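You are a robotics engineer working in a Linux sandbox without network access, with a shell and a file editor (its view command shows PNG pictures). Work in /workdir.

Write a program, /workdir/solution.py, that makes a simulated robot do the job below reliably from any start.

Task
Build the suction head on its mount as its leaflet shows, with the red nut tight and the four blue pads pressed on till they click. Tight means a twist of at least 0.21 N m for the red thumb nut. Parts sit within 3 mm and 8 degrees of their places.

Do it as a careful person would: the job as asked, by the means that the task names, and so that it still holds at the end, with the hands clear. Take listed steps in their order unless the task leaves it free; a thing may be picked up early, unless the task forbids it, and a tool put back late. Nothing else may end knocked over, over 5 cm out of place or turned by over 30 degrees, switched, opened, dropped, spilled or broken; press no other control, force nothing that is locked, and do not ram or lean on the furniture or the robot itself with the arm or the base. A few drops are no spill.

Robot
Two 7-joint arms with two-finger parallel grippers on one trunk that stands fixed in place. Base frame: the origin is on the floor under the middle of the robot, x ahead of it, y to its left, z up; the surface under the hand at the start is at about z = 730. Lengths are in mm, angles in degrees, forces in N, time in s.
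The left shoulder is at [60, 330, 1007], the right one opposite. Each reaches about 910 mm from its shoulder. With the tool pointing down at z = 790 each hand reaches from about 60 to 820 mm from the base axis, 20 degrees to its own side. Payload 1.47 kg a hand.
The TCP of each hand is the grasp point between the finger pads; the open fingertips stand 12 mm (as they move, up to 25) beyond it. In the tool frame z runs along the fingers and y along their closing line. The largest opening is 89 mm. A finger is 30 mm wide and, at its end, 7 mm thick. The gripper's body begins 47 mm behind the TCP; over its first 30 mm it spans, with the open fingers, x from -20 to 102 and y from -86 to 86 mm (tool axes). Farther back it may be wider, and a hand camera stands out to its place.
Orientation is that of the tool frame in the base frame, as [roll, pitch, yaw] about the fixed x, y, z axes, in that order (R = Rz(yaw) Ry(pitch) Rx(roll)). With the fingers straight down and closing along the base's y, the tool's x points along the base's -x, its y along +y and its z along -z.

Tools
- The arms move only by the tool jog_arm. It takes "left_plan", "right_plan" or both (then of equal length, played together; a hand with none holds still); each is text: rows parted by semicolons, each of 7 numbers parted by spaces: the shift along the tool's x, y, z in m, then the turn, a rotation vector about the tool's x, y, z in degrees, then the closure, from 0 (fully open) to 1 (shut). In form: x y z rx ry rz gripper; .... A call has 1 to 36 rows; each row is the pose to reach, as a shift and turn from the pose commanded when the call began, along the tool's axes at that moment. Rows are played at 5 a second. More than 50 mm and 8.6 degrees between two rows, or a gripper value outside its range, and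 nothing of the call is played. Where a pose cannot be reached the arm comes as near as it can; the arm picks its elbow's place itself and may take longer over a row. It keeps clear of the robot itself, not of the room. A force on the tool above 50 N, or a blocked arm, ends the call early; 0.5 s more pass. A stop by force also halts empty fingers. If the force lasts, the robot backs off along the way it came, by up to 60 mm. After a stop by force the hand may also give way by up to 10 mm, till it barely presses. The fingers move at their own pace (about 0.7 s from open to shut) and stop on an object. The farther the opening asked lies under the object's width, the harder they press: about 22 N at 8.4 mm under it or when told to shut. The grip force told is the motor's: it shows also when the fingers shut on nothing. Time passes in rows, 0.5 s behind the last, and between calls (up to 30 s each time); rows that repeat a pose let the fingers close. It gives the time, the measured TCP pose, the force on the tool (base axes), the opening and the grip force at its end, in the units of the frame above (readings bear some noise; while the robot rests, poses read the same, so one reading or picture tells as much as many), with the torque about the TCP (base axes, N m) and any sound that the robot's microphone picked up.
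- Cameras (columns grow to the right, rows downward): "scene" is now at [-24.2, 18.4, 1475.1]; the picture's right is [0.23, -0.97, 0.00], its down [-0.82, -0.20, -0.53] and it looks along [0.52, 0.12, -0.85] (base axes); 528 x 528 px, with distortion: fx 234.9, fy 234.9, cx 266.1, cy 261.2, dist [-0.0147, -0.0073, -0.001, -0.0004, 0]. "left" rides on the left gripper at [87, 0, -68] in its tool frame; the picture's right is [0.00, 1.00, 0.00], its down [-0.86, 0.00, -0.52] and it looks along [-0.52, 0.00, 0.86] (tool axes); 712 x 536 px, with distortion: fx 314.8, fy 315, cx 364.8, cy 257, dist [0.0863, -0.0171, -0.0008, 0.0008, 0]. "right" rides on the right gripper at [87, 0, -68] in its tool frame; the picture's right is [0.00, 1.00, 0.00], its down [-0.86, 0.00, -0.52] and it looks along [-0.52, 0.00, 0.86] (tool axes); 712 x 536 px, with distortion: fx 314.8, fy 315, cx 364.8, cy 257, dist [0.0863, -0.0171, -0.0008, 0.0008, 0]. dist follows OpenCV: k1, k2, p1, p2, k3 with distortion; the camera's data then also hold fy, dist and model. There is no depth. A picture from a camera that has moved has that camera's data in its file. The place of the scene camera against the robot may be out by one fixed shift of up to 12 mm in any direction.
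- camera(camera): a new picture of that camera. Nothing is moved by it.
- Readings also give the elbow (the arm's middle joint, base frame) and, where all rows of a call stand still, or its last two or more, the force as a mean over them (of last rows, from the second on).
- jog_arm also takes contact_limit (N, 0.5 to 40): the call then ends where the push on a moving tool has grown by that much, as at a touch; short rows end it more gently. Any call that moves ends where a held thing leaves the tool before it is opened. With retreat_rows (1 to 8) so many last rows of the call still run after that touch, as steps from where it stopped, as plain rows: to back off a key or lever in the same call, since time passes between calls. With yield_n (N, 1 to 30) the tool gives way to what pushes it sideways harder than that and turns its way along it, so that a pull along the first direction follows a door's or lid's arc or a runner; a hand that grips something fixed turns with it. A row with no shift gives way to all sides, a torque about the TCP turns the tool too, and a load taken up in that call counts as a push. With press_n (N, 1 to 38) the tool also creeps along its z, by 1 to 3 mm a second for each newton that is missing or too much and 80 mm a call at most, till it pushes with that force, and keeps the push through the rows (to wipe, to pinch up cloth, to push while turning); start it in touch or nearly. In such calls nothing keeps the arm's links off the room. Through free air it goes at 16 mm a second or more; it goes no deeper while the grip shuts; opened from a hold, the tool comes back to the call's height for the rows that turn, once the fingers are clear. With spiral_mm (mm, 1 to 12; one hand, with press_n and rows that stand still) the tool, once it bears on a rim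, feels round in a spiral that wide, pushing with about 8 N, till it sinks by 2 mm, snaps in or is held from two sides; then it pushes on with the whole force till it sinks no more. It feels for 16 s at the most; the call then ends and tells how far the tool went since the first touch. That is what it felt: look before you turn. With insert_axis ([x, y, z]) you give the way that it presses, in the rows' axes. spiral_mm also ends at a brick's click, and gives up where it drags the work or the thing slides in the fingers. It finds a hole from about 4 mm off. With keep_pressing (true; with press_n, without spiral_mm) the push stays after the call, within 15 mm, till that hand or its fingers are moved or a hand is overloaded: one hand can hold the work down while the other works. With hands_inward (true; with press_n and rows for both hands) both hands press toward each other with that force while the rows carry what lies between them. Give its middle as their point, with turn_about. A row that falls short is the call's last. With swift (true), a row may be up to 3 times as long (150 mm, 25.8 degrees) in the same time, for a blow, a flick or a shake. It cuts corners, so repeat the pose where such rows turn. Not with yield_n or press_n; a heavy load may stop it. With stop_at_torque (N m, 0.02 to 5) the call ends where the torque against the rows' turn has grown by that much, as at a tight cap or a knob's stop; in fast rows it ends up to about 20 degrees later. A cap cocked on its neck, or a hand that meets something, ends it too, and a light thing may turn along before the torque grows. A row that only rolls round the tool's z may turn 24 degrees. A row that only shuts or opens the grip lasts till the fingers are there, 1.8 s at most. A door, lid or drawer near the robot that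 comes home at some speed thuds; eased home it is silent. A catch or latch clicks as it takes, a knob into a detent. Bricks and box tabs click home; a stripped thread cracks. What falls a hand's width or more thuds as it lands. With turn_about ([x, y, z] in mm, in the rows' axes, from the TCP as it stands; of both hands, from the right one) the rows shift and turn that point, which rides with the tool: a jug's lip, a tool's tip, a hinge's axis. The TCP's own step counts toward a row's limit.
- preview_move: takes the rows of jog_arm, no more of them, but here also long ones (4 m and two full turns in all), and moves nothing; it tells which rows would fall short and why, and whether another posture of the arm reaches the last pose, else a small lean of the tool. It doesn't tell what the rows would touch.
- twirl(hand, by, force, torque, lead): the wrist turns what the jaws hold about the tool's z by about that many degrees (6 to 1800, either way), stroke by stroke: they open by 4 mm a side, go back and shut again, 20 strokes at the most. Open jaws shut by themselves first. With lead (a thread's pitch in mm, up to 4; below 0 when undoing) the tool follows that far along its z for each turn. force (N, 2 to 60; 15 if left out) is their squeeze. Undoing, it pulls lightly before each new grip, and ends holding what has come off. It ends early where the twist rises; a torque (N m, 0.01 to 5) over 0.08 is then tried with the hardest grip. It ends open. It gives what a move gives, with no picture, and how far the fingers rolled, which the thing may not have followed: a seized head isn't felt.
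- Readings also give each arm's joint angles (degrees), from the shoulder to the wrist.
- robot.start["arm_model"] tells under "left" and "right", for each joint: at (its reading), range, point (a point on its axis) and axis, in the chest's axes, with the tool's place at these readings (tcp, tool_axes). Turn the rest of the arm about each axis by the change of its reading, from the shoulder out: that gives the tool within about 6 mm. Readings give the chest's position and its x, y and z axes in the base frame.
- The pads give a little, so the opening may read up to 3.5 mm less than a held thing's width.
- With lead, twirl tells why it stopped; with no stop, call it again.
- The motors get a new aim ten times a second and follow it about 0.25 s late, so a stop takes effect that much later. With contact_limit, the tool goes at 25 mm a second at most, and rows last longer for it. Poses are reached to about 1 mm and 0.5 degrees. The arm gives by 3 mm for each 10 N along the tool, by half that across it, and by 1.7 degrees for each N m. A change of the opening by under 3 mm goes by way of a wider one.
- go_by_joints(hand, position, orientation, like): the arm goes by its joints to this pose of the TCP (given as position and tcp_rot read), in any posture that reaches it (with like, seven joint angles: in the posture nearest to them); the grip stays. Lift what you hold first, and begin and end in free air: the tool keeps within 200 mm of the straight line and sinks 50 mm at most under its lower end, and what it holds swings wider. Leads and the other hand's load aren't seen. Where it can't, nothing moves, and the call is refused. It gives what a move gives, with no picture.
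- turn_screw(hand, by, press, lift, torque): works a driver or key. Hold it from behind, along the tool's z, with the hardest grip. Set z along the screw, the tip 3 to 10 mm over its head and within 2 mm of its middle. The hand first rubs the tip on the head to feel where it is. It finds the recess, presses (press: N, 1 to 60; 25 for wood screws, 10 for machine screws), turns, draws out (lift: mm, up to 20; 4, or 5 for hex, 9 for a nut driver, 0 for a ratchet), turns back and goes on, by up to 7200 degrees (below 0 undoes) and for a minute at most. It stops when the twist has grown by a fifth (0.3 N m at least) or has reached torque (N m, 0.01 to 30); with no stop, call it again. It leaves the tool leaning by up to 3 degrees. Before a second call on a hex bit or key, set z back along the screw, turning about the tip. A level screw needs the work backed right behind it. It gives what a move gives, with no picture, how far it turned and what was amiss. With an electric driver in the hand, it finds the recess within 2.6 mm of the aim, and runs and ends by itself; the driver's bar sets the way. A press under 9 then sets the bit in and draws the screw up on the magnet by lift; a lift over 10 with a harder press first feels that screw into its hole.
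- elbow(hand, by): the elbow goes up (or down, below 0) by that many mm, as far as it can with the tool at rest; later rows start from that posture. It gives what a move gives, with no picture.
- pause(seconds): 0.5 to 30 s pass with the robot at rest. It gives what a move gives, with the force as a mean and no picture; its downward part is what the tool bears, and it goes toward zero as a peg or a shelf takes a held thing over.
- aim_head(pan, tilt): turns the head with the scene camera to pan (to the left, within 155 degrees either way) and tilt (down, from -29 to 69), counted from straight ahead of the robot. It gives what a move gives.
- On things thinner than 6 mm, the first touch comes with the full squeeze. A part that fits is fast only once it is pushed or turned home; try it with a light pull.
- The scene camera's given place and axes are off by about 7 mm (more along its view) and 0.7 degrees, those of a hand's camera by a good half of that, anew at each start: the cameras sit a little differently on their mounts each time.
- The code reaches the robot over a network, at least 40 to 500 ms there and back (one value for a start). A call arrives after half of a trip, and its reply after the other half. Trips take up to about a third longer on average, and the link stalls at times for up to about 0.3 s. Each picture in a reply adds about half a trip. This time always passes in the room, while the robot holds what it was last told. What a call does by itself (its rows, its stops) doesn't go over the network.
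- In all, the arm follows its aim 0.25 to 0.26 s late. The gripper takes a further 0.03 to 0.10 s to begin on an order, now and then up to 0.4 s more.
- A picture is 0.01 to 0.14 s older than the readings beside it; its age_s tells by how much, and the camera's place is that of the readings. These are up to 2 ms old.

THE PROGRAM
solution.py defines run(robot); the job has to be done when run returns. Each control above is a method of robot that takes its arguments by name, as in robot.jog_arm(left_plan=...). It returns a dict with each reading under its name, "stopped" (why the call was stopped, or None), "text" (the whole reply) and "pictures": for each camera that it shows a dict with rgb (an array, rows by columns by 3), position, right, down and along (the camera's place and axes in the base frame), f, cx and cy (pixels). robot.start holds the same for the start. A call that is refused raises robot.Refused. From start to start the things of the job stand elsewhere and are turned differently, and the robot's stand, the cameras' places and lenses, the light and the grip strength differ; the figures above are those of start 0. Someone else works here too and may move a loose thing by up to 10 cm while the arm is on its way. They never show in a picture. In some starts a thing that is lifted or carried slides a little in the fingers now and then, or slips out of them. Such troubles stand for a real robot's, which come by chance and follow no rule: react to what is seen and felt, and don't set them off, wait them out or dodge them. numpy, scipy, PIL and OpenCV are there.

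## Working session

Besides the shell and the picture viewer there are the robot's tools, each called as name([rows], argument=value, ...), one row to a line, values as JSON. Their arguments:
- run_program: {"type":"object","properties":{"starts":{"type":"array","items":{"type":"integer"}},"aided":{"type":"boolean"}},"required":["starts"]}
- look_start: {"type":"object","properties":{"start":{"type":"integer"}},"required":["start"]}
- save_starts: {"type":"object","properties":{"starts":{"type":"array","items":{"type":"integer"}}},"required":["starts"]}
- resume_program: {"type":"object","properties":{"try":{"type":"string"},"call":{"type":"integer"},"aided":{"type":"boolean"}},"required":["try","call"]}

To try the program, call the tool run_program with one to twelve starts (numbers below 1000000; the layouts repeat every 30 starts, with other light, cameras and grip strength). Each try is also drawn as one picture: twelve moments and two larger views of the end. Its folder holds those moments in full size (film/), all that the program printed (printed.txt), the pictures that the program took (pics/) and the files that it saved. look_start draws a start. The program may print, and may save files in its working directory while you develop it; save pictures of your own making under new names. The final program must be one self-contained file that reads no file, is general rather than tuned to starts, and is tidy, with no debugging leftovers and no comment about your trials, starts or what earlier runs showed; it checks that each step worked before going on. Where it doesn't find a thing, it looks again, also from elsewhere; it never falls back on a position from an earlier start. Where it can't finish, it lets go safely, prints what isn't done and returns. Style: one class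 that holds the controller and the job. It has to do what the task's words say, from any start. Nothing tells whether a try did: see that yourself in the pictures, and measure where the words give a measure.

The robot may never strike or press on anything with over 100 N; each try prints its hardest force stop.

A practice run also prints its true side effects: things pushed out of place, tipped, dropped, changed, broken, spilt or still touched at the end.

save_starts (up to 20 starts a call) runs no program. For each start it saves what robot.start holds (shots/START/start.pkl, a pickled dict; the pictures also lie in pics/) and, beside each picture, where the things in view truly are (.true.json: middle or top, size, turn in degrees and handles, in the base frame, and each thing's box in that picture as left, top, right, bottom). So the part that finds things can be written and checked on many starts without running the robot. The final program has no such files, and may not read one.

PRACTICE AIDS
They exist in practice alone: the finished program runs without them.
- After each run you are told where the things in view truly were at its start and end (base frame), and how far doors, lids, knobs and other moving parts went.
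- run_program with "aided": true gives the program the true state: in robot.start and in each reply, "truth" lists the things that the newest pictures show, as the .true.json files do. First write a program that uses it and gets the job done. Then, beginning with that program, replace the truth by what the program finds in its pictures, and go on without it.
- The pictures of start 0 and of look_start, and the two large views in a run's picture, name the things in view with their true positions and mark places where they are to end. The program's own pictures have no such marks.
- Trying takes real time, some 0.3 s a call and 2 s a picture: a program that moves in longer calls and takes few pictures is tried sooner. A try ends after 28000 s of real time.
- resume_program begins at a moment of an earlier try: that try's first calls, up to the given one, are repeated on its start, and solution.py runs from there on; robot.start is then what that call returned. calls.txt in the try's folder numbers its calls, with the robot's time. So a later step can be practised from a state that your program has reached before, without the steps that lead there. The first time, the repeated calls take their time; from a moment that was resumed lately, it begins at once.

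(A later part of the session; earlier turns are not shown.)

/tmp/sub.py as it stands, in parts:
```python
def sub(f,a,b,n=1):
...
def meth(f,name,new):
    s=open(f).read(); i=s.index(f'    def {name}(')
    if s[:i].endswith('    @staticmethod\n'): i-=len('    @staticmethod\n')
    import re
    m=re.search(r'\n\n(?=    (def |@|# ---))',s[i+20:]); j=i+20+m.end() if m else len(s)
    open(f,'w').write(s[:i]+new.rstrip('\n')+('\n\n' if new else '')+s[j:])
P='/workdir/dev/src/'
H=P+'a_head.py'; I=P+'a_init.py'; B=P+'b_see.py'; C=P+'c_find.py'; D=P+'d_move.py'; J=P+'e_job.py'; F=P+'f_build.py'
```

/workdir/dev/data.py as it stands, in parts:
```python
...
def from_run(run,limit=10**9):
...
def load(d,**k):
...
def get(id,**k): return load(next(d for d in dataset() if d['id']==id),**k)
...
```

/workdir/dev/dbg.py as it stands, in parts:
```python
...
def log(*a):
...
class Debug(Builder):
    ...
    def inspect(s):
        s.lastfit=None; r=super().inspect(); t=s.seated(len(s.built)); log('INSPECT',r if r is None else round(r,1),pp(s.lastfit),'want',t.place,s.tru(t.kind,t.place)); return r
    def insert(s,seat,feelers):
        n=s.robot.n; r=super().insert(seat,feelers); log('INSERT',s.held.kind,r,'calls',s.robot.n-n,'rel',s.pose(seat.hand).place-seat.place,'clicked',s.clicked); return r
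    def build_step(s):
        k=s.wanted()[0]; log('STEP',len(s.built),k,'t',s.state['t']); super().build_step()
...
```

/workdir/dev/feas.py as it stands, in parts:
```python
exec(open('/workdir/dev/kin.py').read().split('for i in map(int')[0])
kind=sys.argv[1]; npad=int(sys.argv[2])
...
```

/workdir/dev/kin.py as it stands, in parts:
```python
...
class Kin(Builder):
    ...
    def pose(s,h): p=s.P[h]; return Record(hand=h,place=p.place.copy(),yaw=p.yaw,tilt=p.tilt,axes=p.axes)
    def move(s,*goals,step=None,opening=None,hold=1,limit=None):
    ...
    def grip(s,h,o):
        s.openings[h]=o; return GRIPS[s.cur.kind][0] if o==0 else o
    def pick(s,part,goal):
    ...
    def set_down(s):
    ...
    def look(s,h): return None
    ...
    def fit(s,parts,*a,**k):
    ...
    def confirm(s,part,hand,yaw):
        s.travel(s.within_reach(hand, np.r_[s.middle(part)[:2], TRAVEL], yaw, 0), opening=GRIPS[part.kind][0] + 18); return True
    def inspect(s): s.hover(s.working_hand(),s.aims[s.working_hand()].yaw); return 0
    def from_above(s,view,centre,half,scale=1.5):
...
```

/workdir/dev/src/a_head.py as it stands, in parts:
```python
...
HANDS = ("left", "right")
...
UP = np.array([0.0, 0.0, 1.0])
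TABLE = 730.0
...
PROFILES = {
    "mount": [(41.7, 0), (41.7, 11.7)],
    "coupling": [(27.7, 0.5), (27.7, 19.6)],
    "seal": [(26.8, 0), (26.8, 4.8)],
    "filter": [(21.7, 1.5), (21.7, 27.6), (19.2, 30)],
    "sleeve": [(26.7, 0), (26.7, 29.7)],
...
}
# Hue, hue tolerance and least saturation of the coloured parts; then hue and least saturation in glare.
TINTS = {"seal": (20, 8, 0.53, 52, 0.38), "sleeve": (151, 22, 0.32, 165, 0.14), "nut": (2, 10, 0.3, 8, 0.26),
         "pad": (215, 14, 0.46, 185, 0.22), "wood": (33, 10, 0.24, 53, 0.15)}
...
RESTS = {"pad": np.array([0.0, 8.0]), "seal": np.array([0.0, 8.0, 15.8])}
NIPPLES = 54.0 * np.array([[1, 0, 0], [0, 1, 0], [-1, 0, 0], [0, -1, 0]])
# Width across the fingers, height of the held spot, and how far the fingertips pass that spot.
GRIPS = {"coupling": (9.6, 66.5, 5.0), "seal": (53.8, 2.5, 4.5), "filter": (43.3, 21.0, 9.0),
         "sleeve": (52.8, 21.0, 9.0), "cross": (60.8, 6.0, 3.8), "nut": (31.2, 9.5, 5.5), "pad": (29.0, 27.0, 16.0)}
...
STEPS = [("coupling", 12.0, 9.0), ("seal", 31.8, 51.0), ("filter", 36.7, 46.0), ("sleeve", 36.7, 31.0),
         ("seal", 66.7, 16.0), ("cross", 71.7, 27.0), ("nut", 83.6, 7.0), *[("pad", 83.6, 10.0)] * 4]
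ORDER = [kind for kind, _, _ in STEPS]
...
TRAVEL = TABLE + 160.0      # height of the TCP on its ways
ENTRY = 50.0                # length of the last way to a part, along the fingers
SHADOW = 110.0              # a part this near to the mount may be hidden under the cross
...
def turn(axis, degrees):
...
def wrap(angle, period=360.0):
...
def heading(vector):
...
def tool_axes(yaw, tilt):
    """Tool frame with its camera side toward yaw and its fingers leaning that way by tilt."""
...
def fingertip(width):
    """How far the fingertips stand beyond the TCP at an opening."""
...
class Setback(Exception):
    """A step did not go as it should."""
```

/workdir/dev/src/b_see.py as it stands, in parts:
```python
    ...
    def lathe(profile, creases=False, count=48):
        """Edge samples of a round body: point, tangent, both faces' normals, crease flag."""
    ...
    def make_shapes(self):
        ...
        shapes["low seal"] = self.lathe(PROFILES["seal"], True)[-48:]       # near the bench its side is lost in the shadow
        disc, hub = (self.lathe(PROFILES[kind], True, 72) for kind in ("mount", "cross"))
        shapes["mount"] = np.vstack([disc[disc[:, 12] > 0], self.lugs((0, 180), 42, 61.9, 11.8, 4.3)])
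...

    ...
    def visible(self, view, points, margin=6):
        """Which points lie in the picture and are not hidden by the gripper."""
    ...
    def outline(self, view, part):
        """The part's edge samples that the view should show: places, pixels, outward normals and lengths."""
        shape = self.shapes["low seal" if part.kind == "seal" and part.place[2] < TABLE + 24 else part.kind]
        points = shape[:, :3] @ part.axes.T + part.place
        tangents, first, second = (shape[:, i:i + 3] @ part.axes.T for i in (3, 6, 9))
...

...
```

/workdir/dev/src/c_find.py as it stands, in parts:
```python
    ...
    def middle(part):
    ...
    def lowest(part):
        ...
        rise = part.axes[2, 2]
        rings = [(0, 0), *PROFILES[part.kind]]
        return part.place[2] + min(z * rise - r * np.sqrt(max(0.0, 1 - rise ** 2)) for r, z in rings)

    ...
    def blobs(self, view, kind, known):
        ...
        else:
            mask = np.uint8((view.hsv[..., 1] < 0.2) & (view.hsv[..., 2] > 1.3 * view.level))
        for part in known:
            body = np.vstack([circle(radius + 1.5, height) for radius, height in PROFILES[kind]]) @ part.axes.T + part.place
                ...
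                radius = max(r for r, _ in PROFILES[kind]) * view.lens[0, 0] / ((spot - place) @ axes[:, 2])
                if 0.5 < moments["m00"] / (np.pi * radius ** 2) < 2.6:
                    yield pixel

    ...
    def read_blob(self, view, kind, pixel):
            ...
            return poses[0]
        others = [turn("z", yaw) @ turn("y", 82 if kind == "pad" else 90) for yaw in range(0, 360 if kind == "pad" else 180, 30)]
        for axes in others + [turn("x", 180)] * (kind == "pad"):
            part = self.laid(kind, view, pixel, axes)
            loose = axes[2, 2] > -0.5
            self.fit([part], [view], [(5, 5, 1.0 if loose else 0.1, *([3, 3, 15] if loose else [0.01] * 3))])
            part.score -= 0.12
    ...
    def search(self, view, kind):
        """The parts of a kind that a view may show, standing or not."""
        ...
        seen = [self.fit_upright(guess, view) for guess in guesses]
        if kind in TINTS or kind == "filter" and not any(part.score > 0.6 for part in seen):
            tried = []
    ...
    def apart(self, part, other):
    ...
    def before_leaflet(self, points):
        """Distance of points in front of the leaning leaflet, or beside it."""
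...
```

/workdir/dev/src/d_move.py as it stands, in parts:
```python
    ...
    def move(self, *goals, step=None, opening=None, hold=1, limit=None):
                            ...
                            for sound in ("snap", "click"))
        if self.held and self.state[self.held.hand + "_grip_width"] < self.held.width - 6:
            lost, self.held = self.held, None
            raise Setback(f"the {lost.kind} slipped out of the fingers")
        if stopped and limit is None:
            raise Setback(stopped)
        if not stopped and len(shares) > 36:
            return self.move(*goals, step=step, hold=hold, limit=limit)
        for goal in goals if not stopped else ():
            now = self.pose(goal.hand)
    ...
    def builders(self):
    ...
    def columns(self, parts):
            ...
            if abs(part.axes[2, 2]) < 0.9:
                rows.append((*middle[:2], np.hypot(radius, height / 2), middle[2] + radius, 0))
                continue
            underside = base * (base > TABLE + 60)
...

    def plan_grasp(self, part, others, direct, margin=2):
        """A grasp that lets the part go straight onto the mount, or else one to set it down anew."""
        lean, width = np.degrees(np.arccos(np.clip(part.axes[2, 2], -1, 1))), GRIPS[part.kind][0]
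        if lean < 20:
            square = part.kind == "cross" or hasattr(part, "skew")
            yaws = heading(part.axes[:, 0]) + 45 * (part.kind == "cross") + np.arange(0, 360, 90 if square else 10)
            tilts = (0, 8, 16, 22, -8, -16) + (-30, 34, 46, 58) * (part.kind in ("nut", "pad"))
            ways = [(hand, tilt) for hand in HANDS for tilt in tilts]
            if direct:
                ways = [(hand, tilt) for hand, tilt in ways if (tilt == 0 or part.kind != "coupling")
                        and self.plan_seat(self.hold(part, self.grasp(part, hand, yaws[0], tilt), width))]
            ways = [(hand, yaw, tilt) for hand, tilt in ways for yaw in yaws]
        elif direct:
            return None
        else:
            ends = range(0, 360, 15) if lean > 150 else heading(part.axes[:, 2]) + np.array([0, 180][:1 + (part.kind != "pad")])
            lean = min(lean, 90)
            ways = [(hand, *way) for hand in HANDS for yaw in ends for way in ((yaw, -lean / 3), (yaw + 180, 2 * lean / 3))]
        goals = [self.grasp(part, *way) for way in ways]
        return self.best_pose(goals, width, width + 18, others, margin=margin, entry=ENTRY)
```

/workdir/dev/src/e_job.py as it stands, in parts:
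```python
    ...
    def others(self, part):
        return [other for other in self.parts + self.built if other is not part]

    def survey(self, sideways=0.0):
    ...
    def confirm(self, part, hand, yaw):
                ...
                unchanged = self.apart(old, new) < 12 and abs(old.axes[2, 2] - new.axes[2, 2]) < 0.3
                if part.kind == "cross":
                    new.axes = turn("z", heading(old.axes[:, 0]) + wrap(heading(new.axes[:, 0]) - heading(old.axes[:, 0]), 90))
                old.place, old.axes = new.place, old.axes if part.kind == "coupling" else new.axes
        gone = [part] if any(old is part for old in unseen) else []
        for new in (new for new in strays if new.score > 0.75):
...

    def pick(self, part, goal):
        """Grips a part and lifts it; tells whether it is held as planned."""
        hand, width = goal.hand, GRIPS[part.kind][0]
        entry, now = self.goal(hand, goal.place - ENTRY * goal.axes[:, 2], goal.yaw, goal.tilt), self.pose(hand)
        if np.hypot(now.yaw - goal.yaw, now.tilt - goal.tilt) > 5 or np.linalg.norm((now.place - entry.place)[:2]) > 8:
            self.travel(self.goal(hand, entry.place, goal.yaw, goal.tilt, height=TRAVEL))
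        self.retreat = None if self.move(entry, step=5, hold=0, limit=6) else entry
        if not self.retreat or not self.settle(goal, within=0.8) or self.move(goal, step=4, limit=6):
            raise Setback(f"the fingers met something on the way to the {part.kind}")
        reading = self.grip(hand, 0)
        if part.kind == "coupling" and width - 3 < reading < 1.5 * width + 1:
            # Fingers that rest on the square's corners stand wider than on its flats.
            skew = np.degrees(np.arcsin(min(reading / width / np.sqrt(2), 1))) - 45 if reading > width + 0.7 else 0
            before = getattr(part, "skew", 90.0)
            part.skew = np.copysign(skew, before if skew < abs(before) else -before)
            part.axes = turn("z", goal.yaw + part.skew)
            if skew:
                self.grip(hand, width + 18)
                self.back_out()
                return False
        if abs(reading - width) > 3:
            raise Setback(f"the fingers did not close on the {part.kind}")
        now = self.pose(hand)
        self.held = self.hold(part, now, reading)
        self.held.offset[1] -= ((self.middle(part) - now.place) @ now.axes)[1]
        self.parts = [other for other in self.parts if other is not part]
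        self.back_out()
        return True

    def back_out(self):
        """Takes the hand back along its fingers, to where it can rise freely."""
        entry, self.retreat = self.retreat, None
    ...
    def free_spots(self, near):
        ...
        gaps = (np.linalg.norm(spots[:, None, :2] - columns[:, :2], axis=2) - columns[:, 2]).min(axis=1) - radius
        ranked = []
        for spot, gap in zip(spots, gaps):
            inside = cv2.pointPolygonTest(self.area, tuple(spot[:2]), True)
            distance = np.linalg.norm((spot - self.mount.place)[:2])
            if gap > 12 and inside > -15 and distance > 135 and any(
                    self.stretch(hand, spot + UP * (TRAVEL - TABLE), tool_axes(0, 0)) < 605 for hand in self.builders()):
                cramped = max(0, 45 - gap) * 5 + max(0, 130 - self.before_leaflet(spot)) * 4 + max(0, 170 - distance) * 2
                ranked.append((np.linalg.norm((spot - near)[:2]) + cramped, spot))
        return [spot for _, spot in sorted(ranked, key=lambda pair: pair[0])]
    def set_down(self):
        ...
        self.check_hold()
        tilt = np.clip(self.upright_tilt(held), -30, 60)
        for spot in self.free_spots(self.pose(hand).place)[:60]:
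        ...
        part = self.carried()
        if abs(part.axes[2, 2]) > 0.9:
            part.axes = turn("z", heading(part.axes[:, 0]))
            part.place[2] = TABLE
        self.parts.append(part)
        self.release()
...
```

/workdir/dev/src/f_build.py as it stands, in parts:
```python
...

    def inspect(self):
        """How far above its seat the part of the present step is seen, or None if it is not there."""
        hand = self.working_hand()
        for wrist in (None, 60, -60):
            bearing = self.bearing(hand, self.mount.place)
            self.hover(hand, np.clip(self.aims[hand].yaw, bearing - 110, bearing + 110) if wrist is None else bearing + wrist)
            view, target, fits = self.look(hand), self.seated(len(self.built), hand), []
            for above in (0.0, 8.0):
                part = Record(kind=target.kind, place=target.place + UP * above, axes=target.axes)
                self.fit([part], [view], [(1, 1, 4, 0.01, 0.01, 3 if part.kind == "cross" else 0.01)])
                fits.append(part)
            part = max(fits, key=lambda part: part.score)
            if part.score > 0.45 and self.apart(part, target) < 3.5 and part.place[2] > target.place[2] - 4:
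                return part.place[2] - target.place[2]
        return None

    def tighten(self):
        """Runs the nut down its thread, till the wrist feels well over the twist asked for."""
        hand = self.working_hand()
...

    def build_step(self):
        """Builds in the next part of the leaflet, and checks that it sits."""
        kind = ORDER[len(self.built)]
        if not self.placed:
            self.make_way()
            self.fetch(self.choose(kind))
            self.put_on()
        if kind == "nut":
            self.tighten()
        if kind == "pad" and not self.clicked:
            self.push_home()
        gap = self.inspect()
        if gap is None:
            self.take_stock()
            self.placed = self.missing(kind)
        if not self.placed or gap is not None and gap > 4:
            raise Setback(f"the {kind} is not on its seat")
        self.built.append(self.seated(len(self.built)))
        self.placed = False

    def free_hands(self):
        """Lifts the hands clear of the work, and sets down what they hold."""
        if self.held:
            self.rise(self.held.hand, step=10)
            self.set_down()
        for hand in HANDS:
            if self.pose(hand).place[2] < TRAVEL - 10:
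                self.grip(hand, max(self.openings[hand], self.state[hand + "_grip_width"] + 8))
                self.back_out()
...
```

View /tmp/m.png

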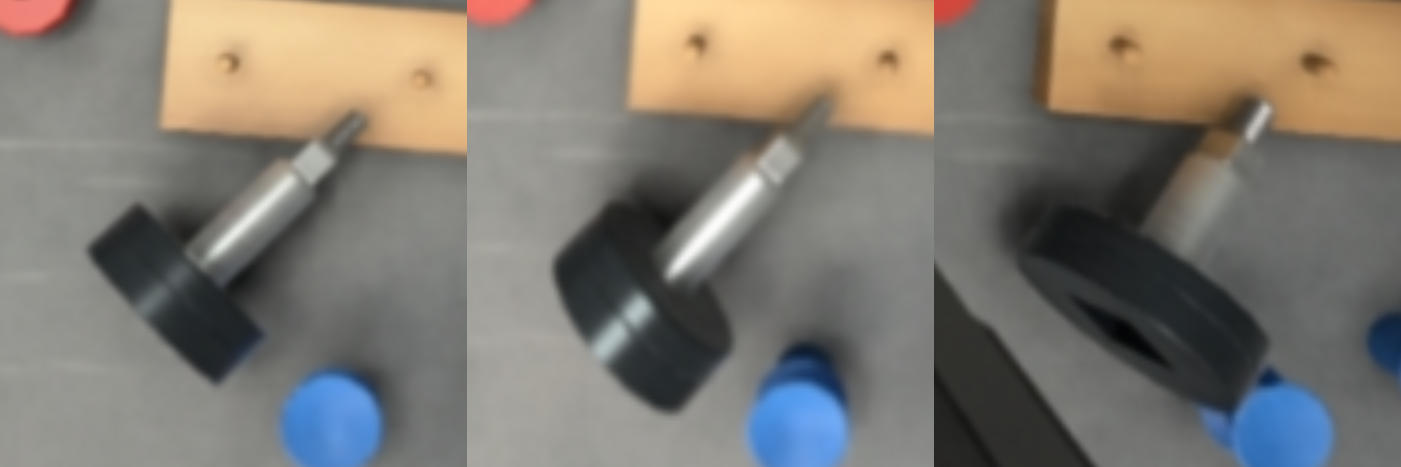

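```bash
cd /workdir && rm -rf /tmp/src_bak3 && cp -r dev/src /tmp/src_bak3 && cat > /tmp/e5.py <<'EOF'
exec(open('/tmp/sub.py').read())
sub(H,'# Hue, hue tolerance','POST = [(8.0, 26.0), (8.0, 59.5), (4.0, 72.0), (4.0, 86.0)]     # the post on the coupling\n# Hue, hue tolerance')
sub(B,'''        disc, hub = (''','''        shapes["lying coupling"] = np.vstack([self.lathe(PROFILES["coupling"]), self.lathe(POST[:2])[48:], self.lathe(POST[2:])[48:]])
        disc, hub = (''')
sub(B,'''        shape = self.shapes["low seal" if part.kind == "seal" and part.place[2] < TABLE + 24 else part.kind]
''','''        posture = "lying " if part.axes[2, 2] < 0.7 else "low " if part.place[2] < TABLE + 24 else ""
        shape = self.shapes.get(posture + part.kind, self.shapes[part.kind])
''')
sub(C,'''    @staticmethod
    def lowest(part):''','''    @staticmethod
    def lean(part):
        return np.degrees(np.arccos(np.clip(part.axes[2, 2], -1, 1)))

    @staticmethod
    def lowest(part):''')
sub(C,'rings = [(0, 0), *PROFILES[part.kind]]','rings = [(0, 0), *PROFILES[part.kind], *POST * (part.kind == "coupling")]')
sub(C,'''        else:
            mask = np.uint8((view.hsv[..., 1] < 0.2)''','''        elif kind == "coupling":
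            mask = np.uint8(view.hsv[..., 2] < 0.75 * view.level)
        else:
            mask = np.uint8((view.hsv[..., 1] < 0.2)''')
sub(C,'if 0.5 < moments["m00"]','if 0.4 < moments["m00"]')
sub(C,'''        others = [turn("z", yaw) @ turn("y", 82 if kind == "pad" else 90) for yaw in range(0, 360 if kind == "pad" else 180, 30)]
''','''        others = [turn("z", yaw) @ turn("y", LYING.get(kind, 90)) for yaw in range(0, 360 if kind in LYING else 180, 30)]
''')
sub(C,'[(5, 5, 1.0 if loose else 0.1, *([3, 3, 15] if loose else [0.01] * 3))]','[(5, 5, 2.0, 4, 4, 15) if loose else (5, 5, 0.1, 0.01, 0.01, 0.01)]')
sub(C,'if kind in TINTS or kind == "filter" and not any(part.score > 0.6 for part in seen):','if kind in TINTS or kind in ("filter", "coupling") and not any(part.score > 0.7 for part in seen):')
sub(H,'NIPPLES = ','LYING = {"pad": 75.0, "coupling": 107.0}     # how far these lean when they lie on their sides\nNIPPLES = ')
# moving
sub(D,'''        if self.held and self.state[self.held.hand + "_grip_width"] < self.held.width - 6:
''','''        gone = "left the tool" in (stopped or "")
        if self.held and (gone or self.state[self.held.hand + "_grip_width"] < self.held.width - 7):
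''')
sub(D,'''        if stopped and limit is None:
            raise Setback(stopped)
        if not stopped and len(shares) > 36:
            return self.move(*goals, step=step, hold=hold, limit=limit)
''','''        if gone or not stopped and len(shares) > 36:
            return self.move(*goals, step=step, hold=hold, limit=limit)
        if stopped and limit is None:
            raise Setback(stopped)
''')
sub(D,'''                rows.append((*middle[:2], np.hypot(radius, height / 2), middle[2] + radius, 0))
''','''                rows.append((*middle[:2], np.hypot(radius, height / 2), middle[2] + radius, 0))
''')
meth(D,'grasp','''    def span(self, part):
        """The width by which a part is gripped: a coupling that does not stand is taken by its disc."""
        return 2 * PROFILES["coupling"][0][0] if part.kind == "coupling" and self.lean(part) > 20 else GRIPS[part.kind][0]

    def grasp(self, part, hand, yaw, tilt, ahead=0.0):
        """The pose from which a hand grips a part, or the spot that lies a little ahead of its middle."""
        _, height, past = GRIPS[part.kind]
        floor = min(part.place[2] + height - past, part.place[2] + 1.5 if part.kind != "coupling" else np.inf)
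        if self.lean(part) > 20 or abs(tilt) > 25:
            height, past = (21.0, 12.0) if part.kind == "pad" else (PROFILES[part.kind][-1][1] / 2, 8.0)
            floor = TABLE
        axes = tool_axes(yaw, tilt)
        spot = part.place + part.axes[:, 2] * height + ahead * turn("z", yaw)[:, 0]
        corner = spot[2] + past * axes[2, 2] - 15 * abs(axes[2, 0])
        lift = max(0, max(floor, TABLE + 1.5) - corner)
        return self.goal(hand, spot - (fingertip(self.span(part)) - past) * axes[:, 2] + UP * lift, yaw, tilt)
''')
meth(D,'plan_grasp','''    def plan_grasp(self, part, others, direct, margin=2):
        """A grasp that lets the part go straight onto the mount, or else one to set it down anew."""
        lean, width = self.lean(part), self.span(part)

        def held(hand, yaw, tilt):
            return self.hold(part, self.grasp(part, hand, yaw, tilt), width)

        if lean <= 20:
            square = part.kind == "cross" or hasattr(part, "skew")
            yaws = heading(part.axes[:, 0]) + 45 * (part.kind == "cross") + np.arange(0, 360, 90 if square else 10)
            tilts = (0, 8, 16, 22, -8, -16) + (-30, 34, 46, 58) * (part.kind in ("nut", "pad"))
            ways = [(hand, tilt) for hand in HANDS for tilt in tilts
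                    if not direct or (tilt == 0 or part.kind != "coupling") and self.plan_seat(held(hand, yaws[0], tilt))]
            choices = [[(hand, yaw, tilt) for hand, tilt in ways for yaw in yaws]]
        elif direct:
            return None
        else:
            # Best are the grasps from which the wrist can bring the part nearest to upright.
            yaws = range(0, 360, 15) if lean > 150 else heading(part.axes[:, 2]) + np.array([0, 180])
            ways = [(hand, yaw, tilt) for hand in HANDS for yaw in yaws for tilt in (-30, -15, 0, 15, 30, 45, 58)]
            needed = np.array([self.upright_tilt(held(*way)) for way in ways])
            left = np.abs(needed - np.clip(needed, *TILTS))
            choices = [[way for way, rest in zip(ways, left) if rest < most] for most in (max(20, lean - 80), max(40, lean - 55), 180)]
        for ways in choices:
            goals = [self.grasp(part, *way, ahead) for way in ways for ahead in ((0,) if margin > 0 else (0, -7, 7))]
            goal = self.best_pose(goals, width, width + 18, others, margin=margin, entry=ENTRY * (self.lowest(part) < TABLE + 5))
            if goal:
                return goal
        return None
''')
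sub(H,'ENTRY = 50.0 ','TILTS = (-30.0, 60.0)       # how far the tool can lean close over the table\nENTRY = 50.0 ')
# job
sub(J,'''        return [other for other in self.parts + self.built if other is not part]
''','''        """The parts that stand round a part."""
        return [other for other in self.parts + self.built if self.apart(other, part) > 10]
''')
sub(J,', opening=GRIPS[part.kind][0] + 18)',', opening=self.span(part) + 18)')
sub(J,'''                old.place, old.axes = new.place, old.axes if part.kind == "coupling" else new.axes
''','''                old.place, old.axes = new.place, old.axes if hasattr(part, "skew") and unchanged else new.axes
''')
sub(J,'''                if part.kind == "cross":
                    new.axes = turn("z", heading(old.axes[:, 0]) + wrap(heading(new.axes[:, 0]) - heading(old.axes[:, 0]), 90))
''','')
meth(J,'pick','''    def pick(self, part, goal):
        """Grips a part and lifts it; tells whether it is held."""
        hand, width, now = goal.hand, self.span(part), self.pose(goal.hand)
        back = -goal.axes[:, 2] if self.lowest(part) < TABLE + 5 else UP      # off a peg it has to go straight up
        entry = self.goal(hand, goal.place + ENTRY * back, goal.yaw, goal.tilt)
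        if np.hypot(now.yaw - goal.yaw, now.tilt - goal.tilt) > 5 or np.linalg.norm((now.place - entry.place)[:2]) > 8:
            self.travel(self.goal(hand, entry.place, goal.yaw, goal.tilt, height=max(TRAVEL, entry.place[2])), width + 18)
        self.retreat = None if self.move(entry, step=5, opening=width + 18, hold=0, limit=6) else entry
        if not self.retreat or not self.settle(goal, within=0.8) or self.move(goal, step=4, limit=6):
            self.blocked.append(goal)
            raise Setback(f"the fingers met something on the way to the {part.kind}")
        reading = self.grip(hand, 0)
        if part.kind == "coupling" and self.lean(part) <= 20 and width - 3 < reading < 1.5 * width + 1:
            # Fingers that rest on the square's corners stand wider than on its flats.
            skew = np.degrees(np.arcsin(min(reading / width / np.sqrt(2), 1))) - 45 if reading > width + 0.7 else 0
            before = getattr(part, "skew", 90.0)
            part.skew = np.copysign(skew, before if skew < abs(before) else -before)
            part.axes = turn("z", goal.yaw + part.skew)
            if skew:
                self.grip(hand, width + 18)
                self.back_out()
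                return False
        if abs(reading - width) > (3 if self.lean(part) <= 20 else 12):
            raise Setback(f"the fingers did not close on the {part.kind}")
        now = self.pose(hand)
        self.held = self.hold(part, now, reading)
        self.held.offset[1] -= ((self.middle(part) - now.place) @ now.axes)[1]
        self.parts = [other for other in self.parts if other is not part]
        self.back_out()
        return True
''')
sub(J,'''            if gap > 12 and inside > -15 and distance > 135 and any(
                    self.stretch(hand, spot + UP * (TRAVEL - TABLE), tool_axes(0, 0)) < 605 for hand in self.builders()):
                cramped = max(0, 45 - gap) * 5 + max(0, 130 - self.before_leaflet(spot)) * 4 + max(0, 170 - distance) * 2
''','''            stretch = min(self.stretch(hand, spot + UP * (TRAVEL - TABLE), tool_axes(0, 0)) for hand in builders)
            if gap > 12 and inside > -15 and distance > 135 and stretch < 605:
                cramped = np.maximum([45 - gap, 130 - self.before_leaflet(spot), 170 - distance, stretch - 520], 0) @ [5, 4, 2, 2]
''')
sub(J,'        ranked = []\n        for spot, gap in zip','        ranked, builders = [], self.builders()\n        for spot, gap in zip')
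sub(J,'np.clip(self.upright_tilt(held), -30, 60)','np.clip(self.upright_tilt(held), *TILTS)')
sub(J,'''        if abs(part.axes[2, 2]) > 0.9:
            part.axes = turn("z", heading(part.axes[:, 0]))
            part.place[2] = TABLE
''','''        if self.lean(part) < 30 or self.lean(part) > 150 and part.kind != "pad":
            part.place, part.axes = np.r_[self.middle(part)[:2], TABLE], turn("z", heading(part.axes[:, 0]))
''')
meth(J,'fetch','''    def fetch(self, part, aside=False, seen_by=None):
        """Picks up this part, or its like, ready to be built in; or only moves it aside.

        A part that cannot go straight onto the mount from where it lies is first set down anew.
        """
        kind, doubted = part.kind, None
        for _ in range(24):
            if not any(part is other for other in self.parts):
                if aside:
                    return
                part, seen_by = self.choose(kind), None
            direct = None if aside else self.plan_grasp(part, self.others(part), True)
            goal = direct or self.plan_grasp(part, self.others(part), False)
            if goal is None and not aside and self.clear_round(part):
                continue
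            goal = goal or self.plan_grasp(part, self.others(part), False, margin=-5)
            if goal is None:
                raise Setback(f"the {kind} cannot be gripped where it is")
            if goal.hand != seen_by and self.apart(part, self.mount) > 10:
                # A part that the close look misses is still taken if a new survey shows it at the same place.
                shown_again = doubted is not None and doubted is not part and self.apart(part, doubted) < 6
                seen_by = goal.hand if shown_again or self.confirm(part, goal.hand, goal.yaw) else None
                doubted = None if seen_by else part
            elif self.pick(part, goal):
                if direct:
                    return
                part, seen_by = self.set_down(), None
                if aside:
                    return
        raise Setback(f"the {kind} could not be picked up")
''')
meth(F,'inspect','''    def inspect(self):
        """The part of the present step as it is seen on its seat or on its way down to it, or None."""
        hand, slide = self.working_hand(), STEPS[len(self.built)][2]
        for wrist in (None, 60, -60):
            bearing = self.bearing(hand, self.mount.place)
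            self.hover(hand, np.clip(self.aims[hand].yaw, bearing - 110, bearing + 110) if wrist is None else bearing + wrist)
            view, target, fits = self.look(hand), self.seated(len(self.built), hand), []
            for above in np.arange(0, slide + 4, 8.0):
                part = Record(kind=target.kind, place=target.place + UP * above, axes=target.axes)
                self.fit([part], [view], [(1, 1, 4, 0.01, 0.01, 3 if part.kind == "cross" else 0.01)])
                part.gap = part.place[2] - target.place[2]
                part.score -= 0.25 * (part.gap > 12)
                fits.append(part)
            part = max(fits, key=lambda part: part.score)
            if part.score > 0.45 and self.apart(part, target) < 3.5 + 0.2 * abs(part.gap) and part.gap > -4:
                return part
        return None
''')
meth(F,'build_step','''    def build_step(self):
        """Builds in the next part of the leaflet, and checks that it sits."""
        kind = ORDER[len(self.built)]
        if not self.placed:
            self.make_way()
            self.fetch(self.choose(kind))
            self.put_on()
        for _ in range(3):
            if kind == "nut":
                self.tighten()
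            if kind == "pad" and not self.clicked:
                self.push_home()
            part = self.inspect()
            if part is None:
                self.take_stock()
                self.placed = self.missing(kind)
                if not self.placed:
                    break
            if part is None or part.gap < 4:
                self.built.append(self.seated(len(self.built)))
                self.placed = False
                return
            if kind != "nut":
                self.parts, self.placed = [*self.parts, part], False
                self.fetch(part, seen_by=self.working_hand())
                self.put_on()
        raise Setback(f"the {kind} is not on its seat")
''')
s=open('/workdir/dev/dbg.py').read()
s=s.replace("log('INSPECT',r if r is None else round(r,1)","log('INSPECT',r if r is None else round(r.gap,1)")
open('/workdir/dev/dbg.py','w').write(s)
s=open('/workdir/dev/kin.py').read()
s=s.replace("s.aims[s.working_hand()].yaw); return 0","s.aims[s.working_hand()].yaw); return Record(gap=0)").replace("return GRIPS[s.cur.kind][0] if o==0 else o","return s.span(s.cur) if o==0 else o")
open('/workdir/dev/kin.py','w').write(s)
EOF
python3 /tmp/e5.py && python3 dev/kin.py 5 19 28 && cat > /tmp/lc.py <<'EOF'
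exec(open('/workdir/dev/data.py').read().split("if __name__")[0])
import time
D=from_run('024_start238',90)
D=[d for d in D if int(d['id'].split(':')[1])>44]
for d in D:
    o,v=load(d); t=time.time()
    F=sorted(o.search(v,'coupling'),key=lambda p:-p.score)[:3]
    c=np.array([320,-98,757.])
    print(d['id'],o.visible(v,c[None])[0],f'{time.time()-t:.1f}s',[(o.middle(p).round(),round(heading(p.axes[:,2])),round(o.lean(p)),round(p.score,2),round(p.shown,2)) for p in F if p.score>.45])
EOF
python3 /tmp/lc.py
```

```text
5 4.4s cou:l/t16 >470,113 cou:l sea:l fil:l sle:l/t16 sea:l cro:r/t16 nut:l pad:l pad:l pad:r pad:l [OK]
19 8.4s cou:r sea:r fil:l sle:l sea:l pad:r >580,98 pad:r >490,83 cro:r nut:r pad:r pad:l pad:l pad:r/t-30 >313,-150 pad:r/t-15 >325,-157 pad:r [OK]
28 7.0s cou:r sea:r fil:r sle:r sea:r cro:r nut:l/t8 pad:l pad:r pad:l pad:l [OK]
024_start238:45 True 0.6s []
024_start238:46 True 0.4s [(array([ 373., -332.,  740.]), -148, 0, np.float64(0.45), np.float64(1.0))]
024_start238:48 False 0.8s []
024_start238:49 True 0.7s [(array([ 344., -110.,  740.]), 162, 0, np.float64(0.62), np.float64(1.0))]
024_start238:51 False 0.8s [(array([569., 372., 740.]), 66, 0, np.float64(0.56), np.float64(0.81)), (array([482., 301., 740.]), 149, 0, np.float64(0.52), np.float64(0.79))]
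024_start238:52 True 0.6s [(array([ 523., -297.,  740.]), -145, 0, np.float64(0.66), np.float64(1.0)), (array([ 554., -159.,  740.]), 137, 0, np.float64(0.6), np.float64(1.0)), (array([426., -43., 740.]), 21, 0, np.float64(0.56), np.float64(0.74))]
024_start238:55 True 0.4s [(array([ 340., -108.,  740.]), -12, 0, np.float64(0.53), np.float64(1.0))]
024_start238:57 True 0.5s [(array([ 518., -287.,  740.]), -83, 0, np.float64(0.5), np.float64(1.0)), (array([ 330., -143.,  740.]), -111, 0, np.float64(0.46), np.float64(1.0))]
024_start238:59 True 0.6s []
024_start238:62 True 0.5s [(array([ 317., -105.,  740.]), 83, 0, np.float64(0.47), np.float64(1.0))]
024_start238:63 True 0.5s [(array([ 270., -131.,  740.]), -128, 0, np.float64(0.46), np.float64(1.0))]
024_start238:65 False 1.1s []
024_start238:66 True 1.0s [(array([ 344., -110.,  740.]), 130, 0, np.float64(0.63), np.float64(1.0))]
024_start238:68 False 0.7s [(array([573., 374., 740.]), 104, 0, np.float64(0.53), np.float64(1.0)), (array([483., 301., 740.]), 138, 0, np.float64(0.5), np.float64(0.85))]
024_start238:69 True 0.6s [(array([ 554., -158.,  740.]), 161, 0, np.float64(0.61), np.float64(1.0)), (array([ 523., -297.,  740.]), -147, 0, np.float64(0.58), np.float64(1.0)), (array([425., -42., 740.]), 43, 0, np.float64(0.49), np.float64(0.72))]
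024_start238:71 False 0.5s []
024_start238:72 True 0.7s [(array([ 553., -160.,  740.]), -170, 0, np.float64(0.54), np.float64(1.0))]
024_start238:74 False 0.8s [(array([358., 588., 740.]), -174, 0, np.float64(0.45), np.float64(0.73))]
024_start238:75 True 1.0s [(array([ 550., -160.,  740.]), -22, 0, np.float64(0.56), np.float64(1.0)), (array([308., -93., 740.]), -70, 0, np.float64(0.55), np.float64(1.0))]
024_start238:77 False 0.6s [(array([396., 477., 759.]), 92, 108, np.float64(0.48), np.float64(0.82)), (array([488., 292., 740.]), 70, 0, np.float64(0.47), np.float64(1.0)), (array([568., 292., 740.]), 83, 0, np.float64(0.47), np.float64(1.0))]
024_start238:78 False 0.5s [(array([ 553., -158.,  740.]), 149, 0, np.float64(0.57), np.float64(1.0)), (array([ 368., -118.,  759.]), 93, 106, np.float64(0.47), np.float64(0.48))]
024_start238:80 True 0.7s [(array([571., 370., 740.]), -159, 0, np.float64(0.58), np.float64(0.52)), (array([ 316., -113.,  740.]), 97, 0, np.float64(0.51), np.float64(1.0)), (array([483., 373., 740.]), -97, 0, np.float64(0.51), np.float64(1.0))]
024_start238:81 True 0.6s []
024_start238:83 True 1.1s [(array([487., 372., 740.]), -94, 0, np.float64(0.51), np.float64(1.0))]
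024_start238:84 True 0.6s [(array([ 520., -295.,  740.]), -70, 0, np.float64(0.51), np.float64(1.0))]
024_start238:86 False 1.1s [(array([489., 305., 740.]), -138, 0, np.float64(0.67), np.float64(0.54)), (array([566., 373., 740.]), 93, 0, np.float64(0.67), np.float64(0.53)), (array([564., 301., 740.]), 42, 0, np.float64(0.51), np.float64(0.85))]
024_start238:87 True 1.3s [(array([ 348., -107.,  740.]), 152, 0, np.float64(0.5), np.float64(1.0)), (array([ 552., -159.,  740.]), -20, 0, np.float64(0.46), np.float64(1.0))]
024_start238:89 True 1.2s [(array([ 315., -113.,  740.]), 42, 0, np.float64(0.5), np.float64(1.0))]
024_start238:90 True 0.4s [(array([ 373., -331.,  740.]), -178, 0, np.float64(0.5), np.float64(1.0))]
```

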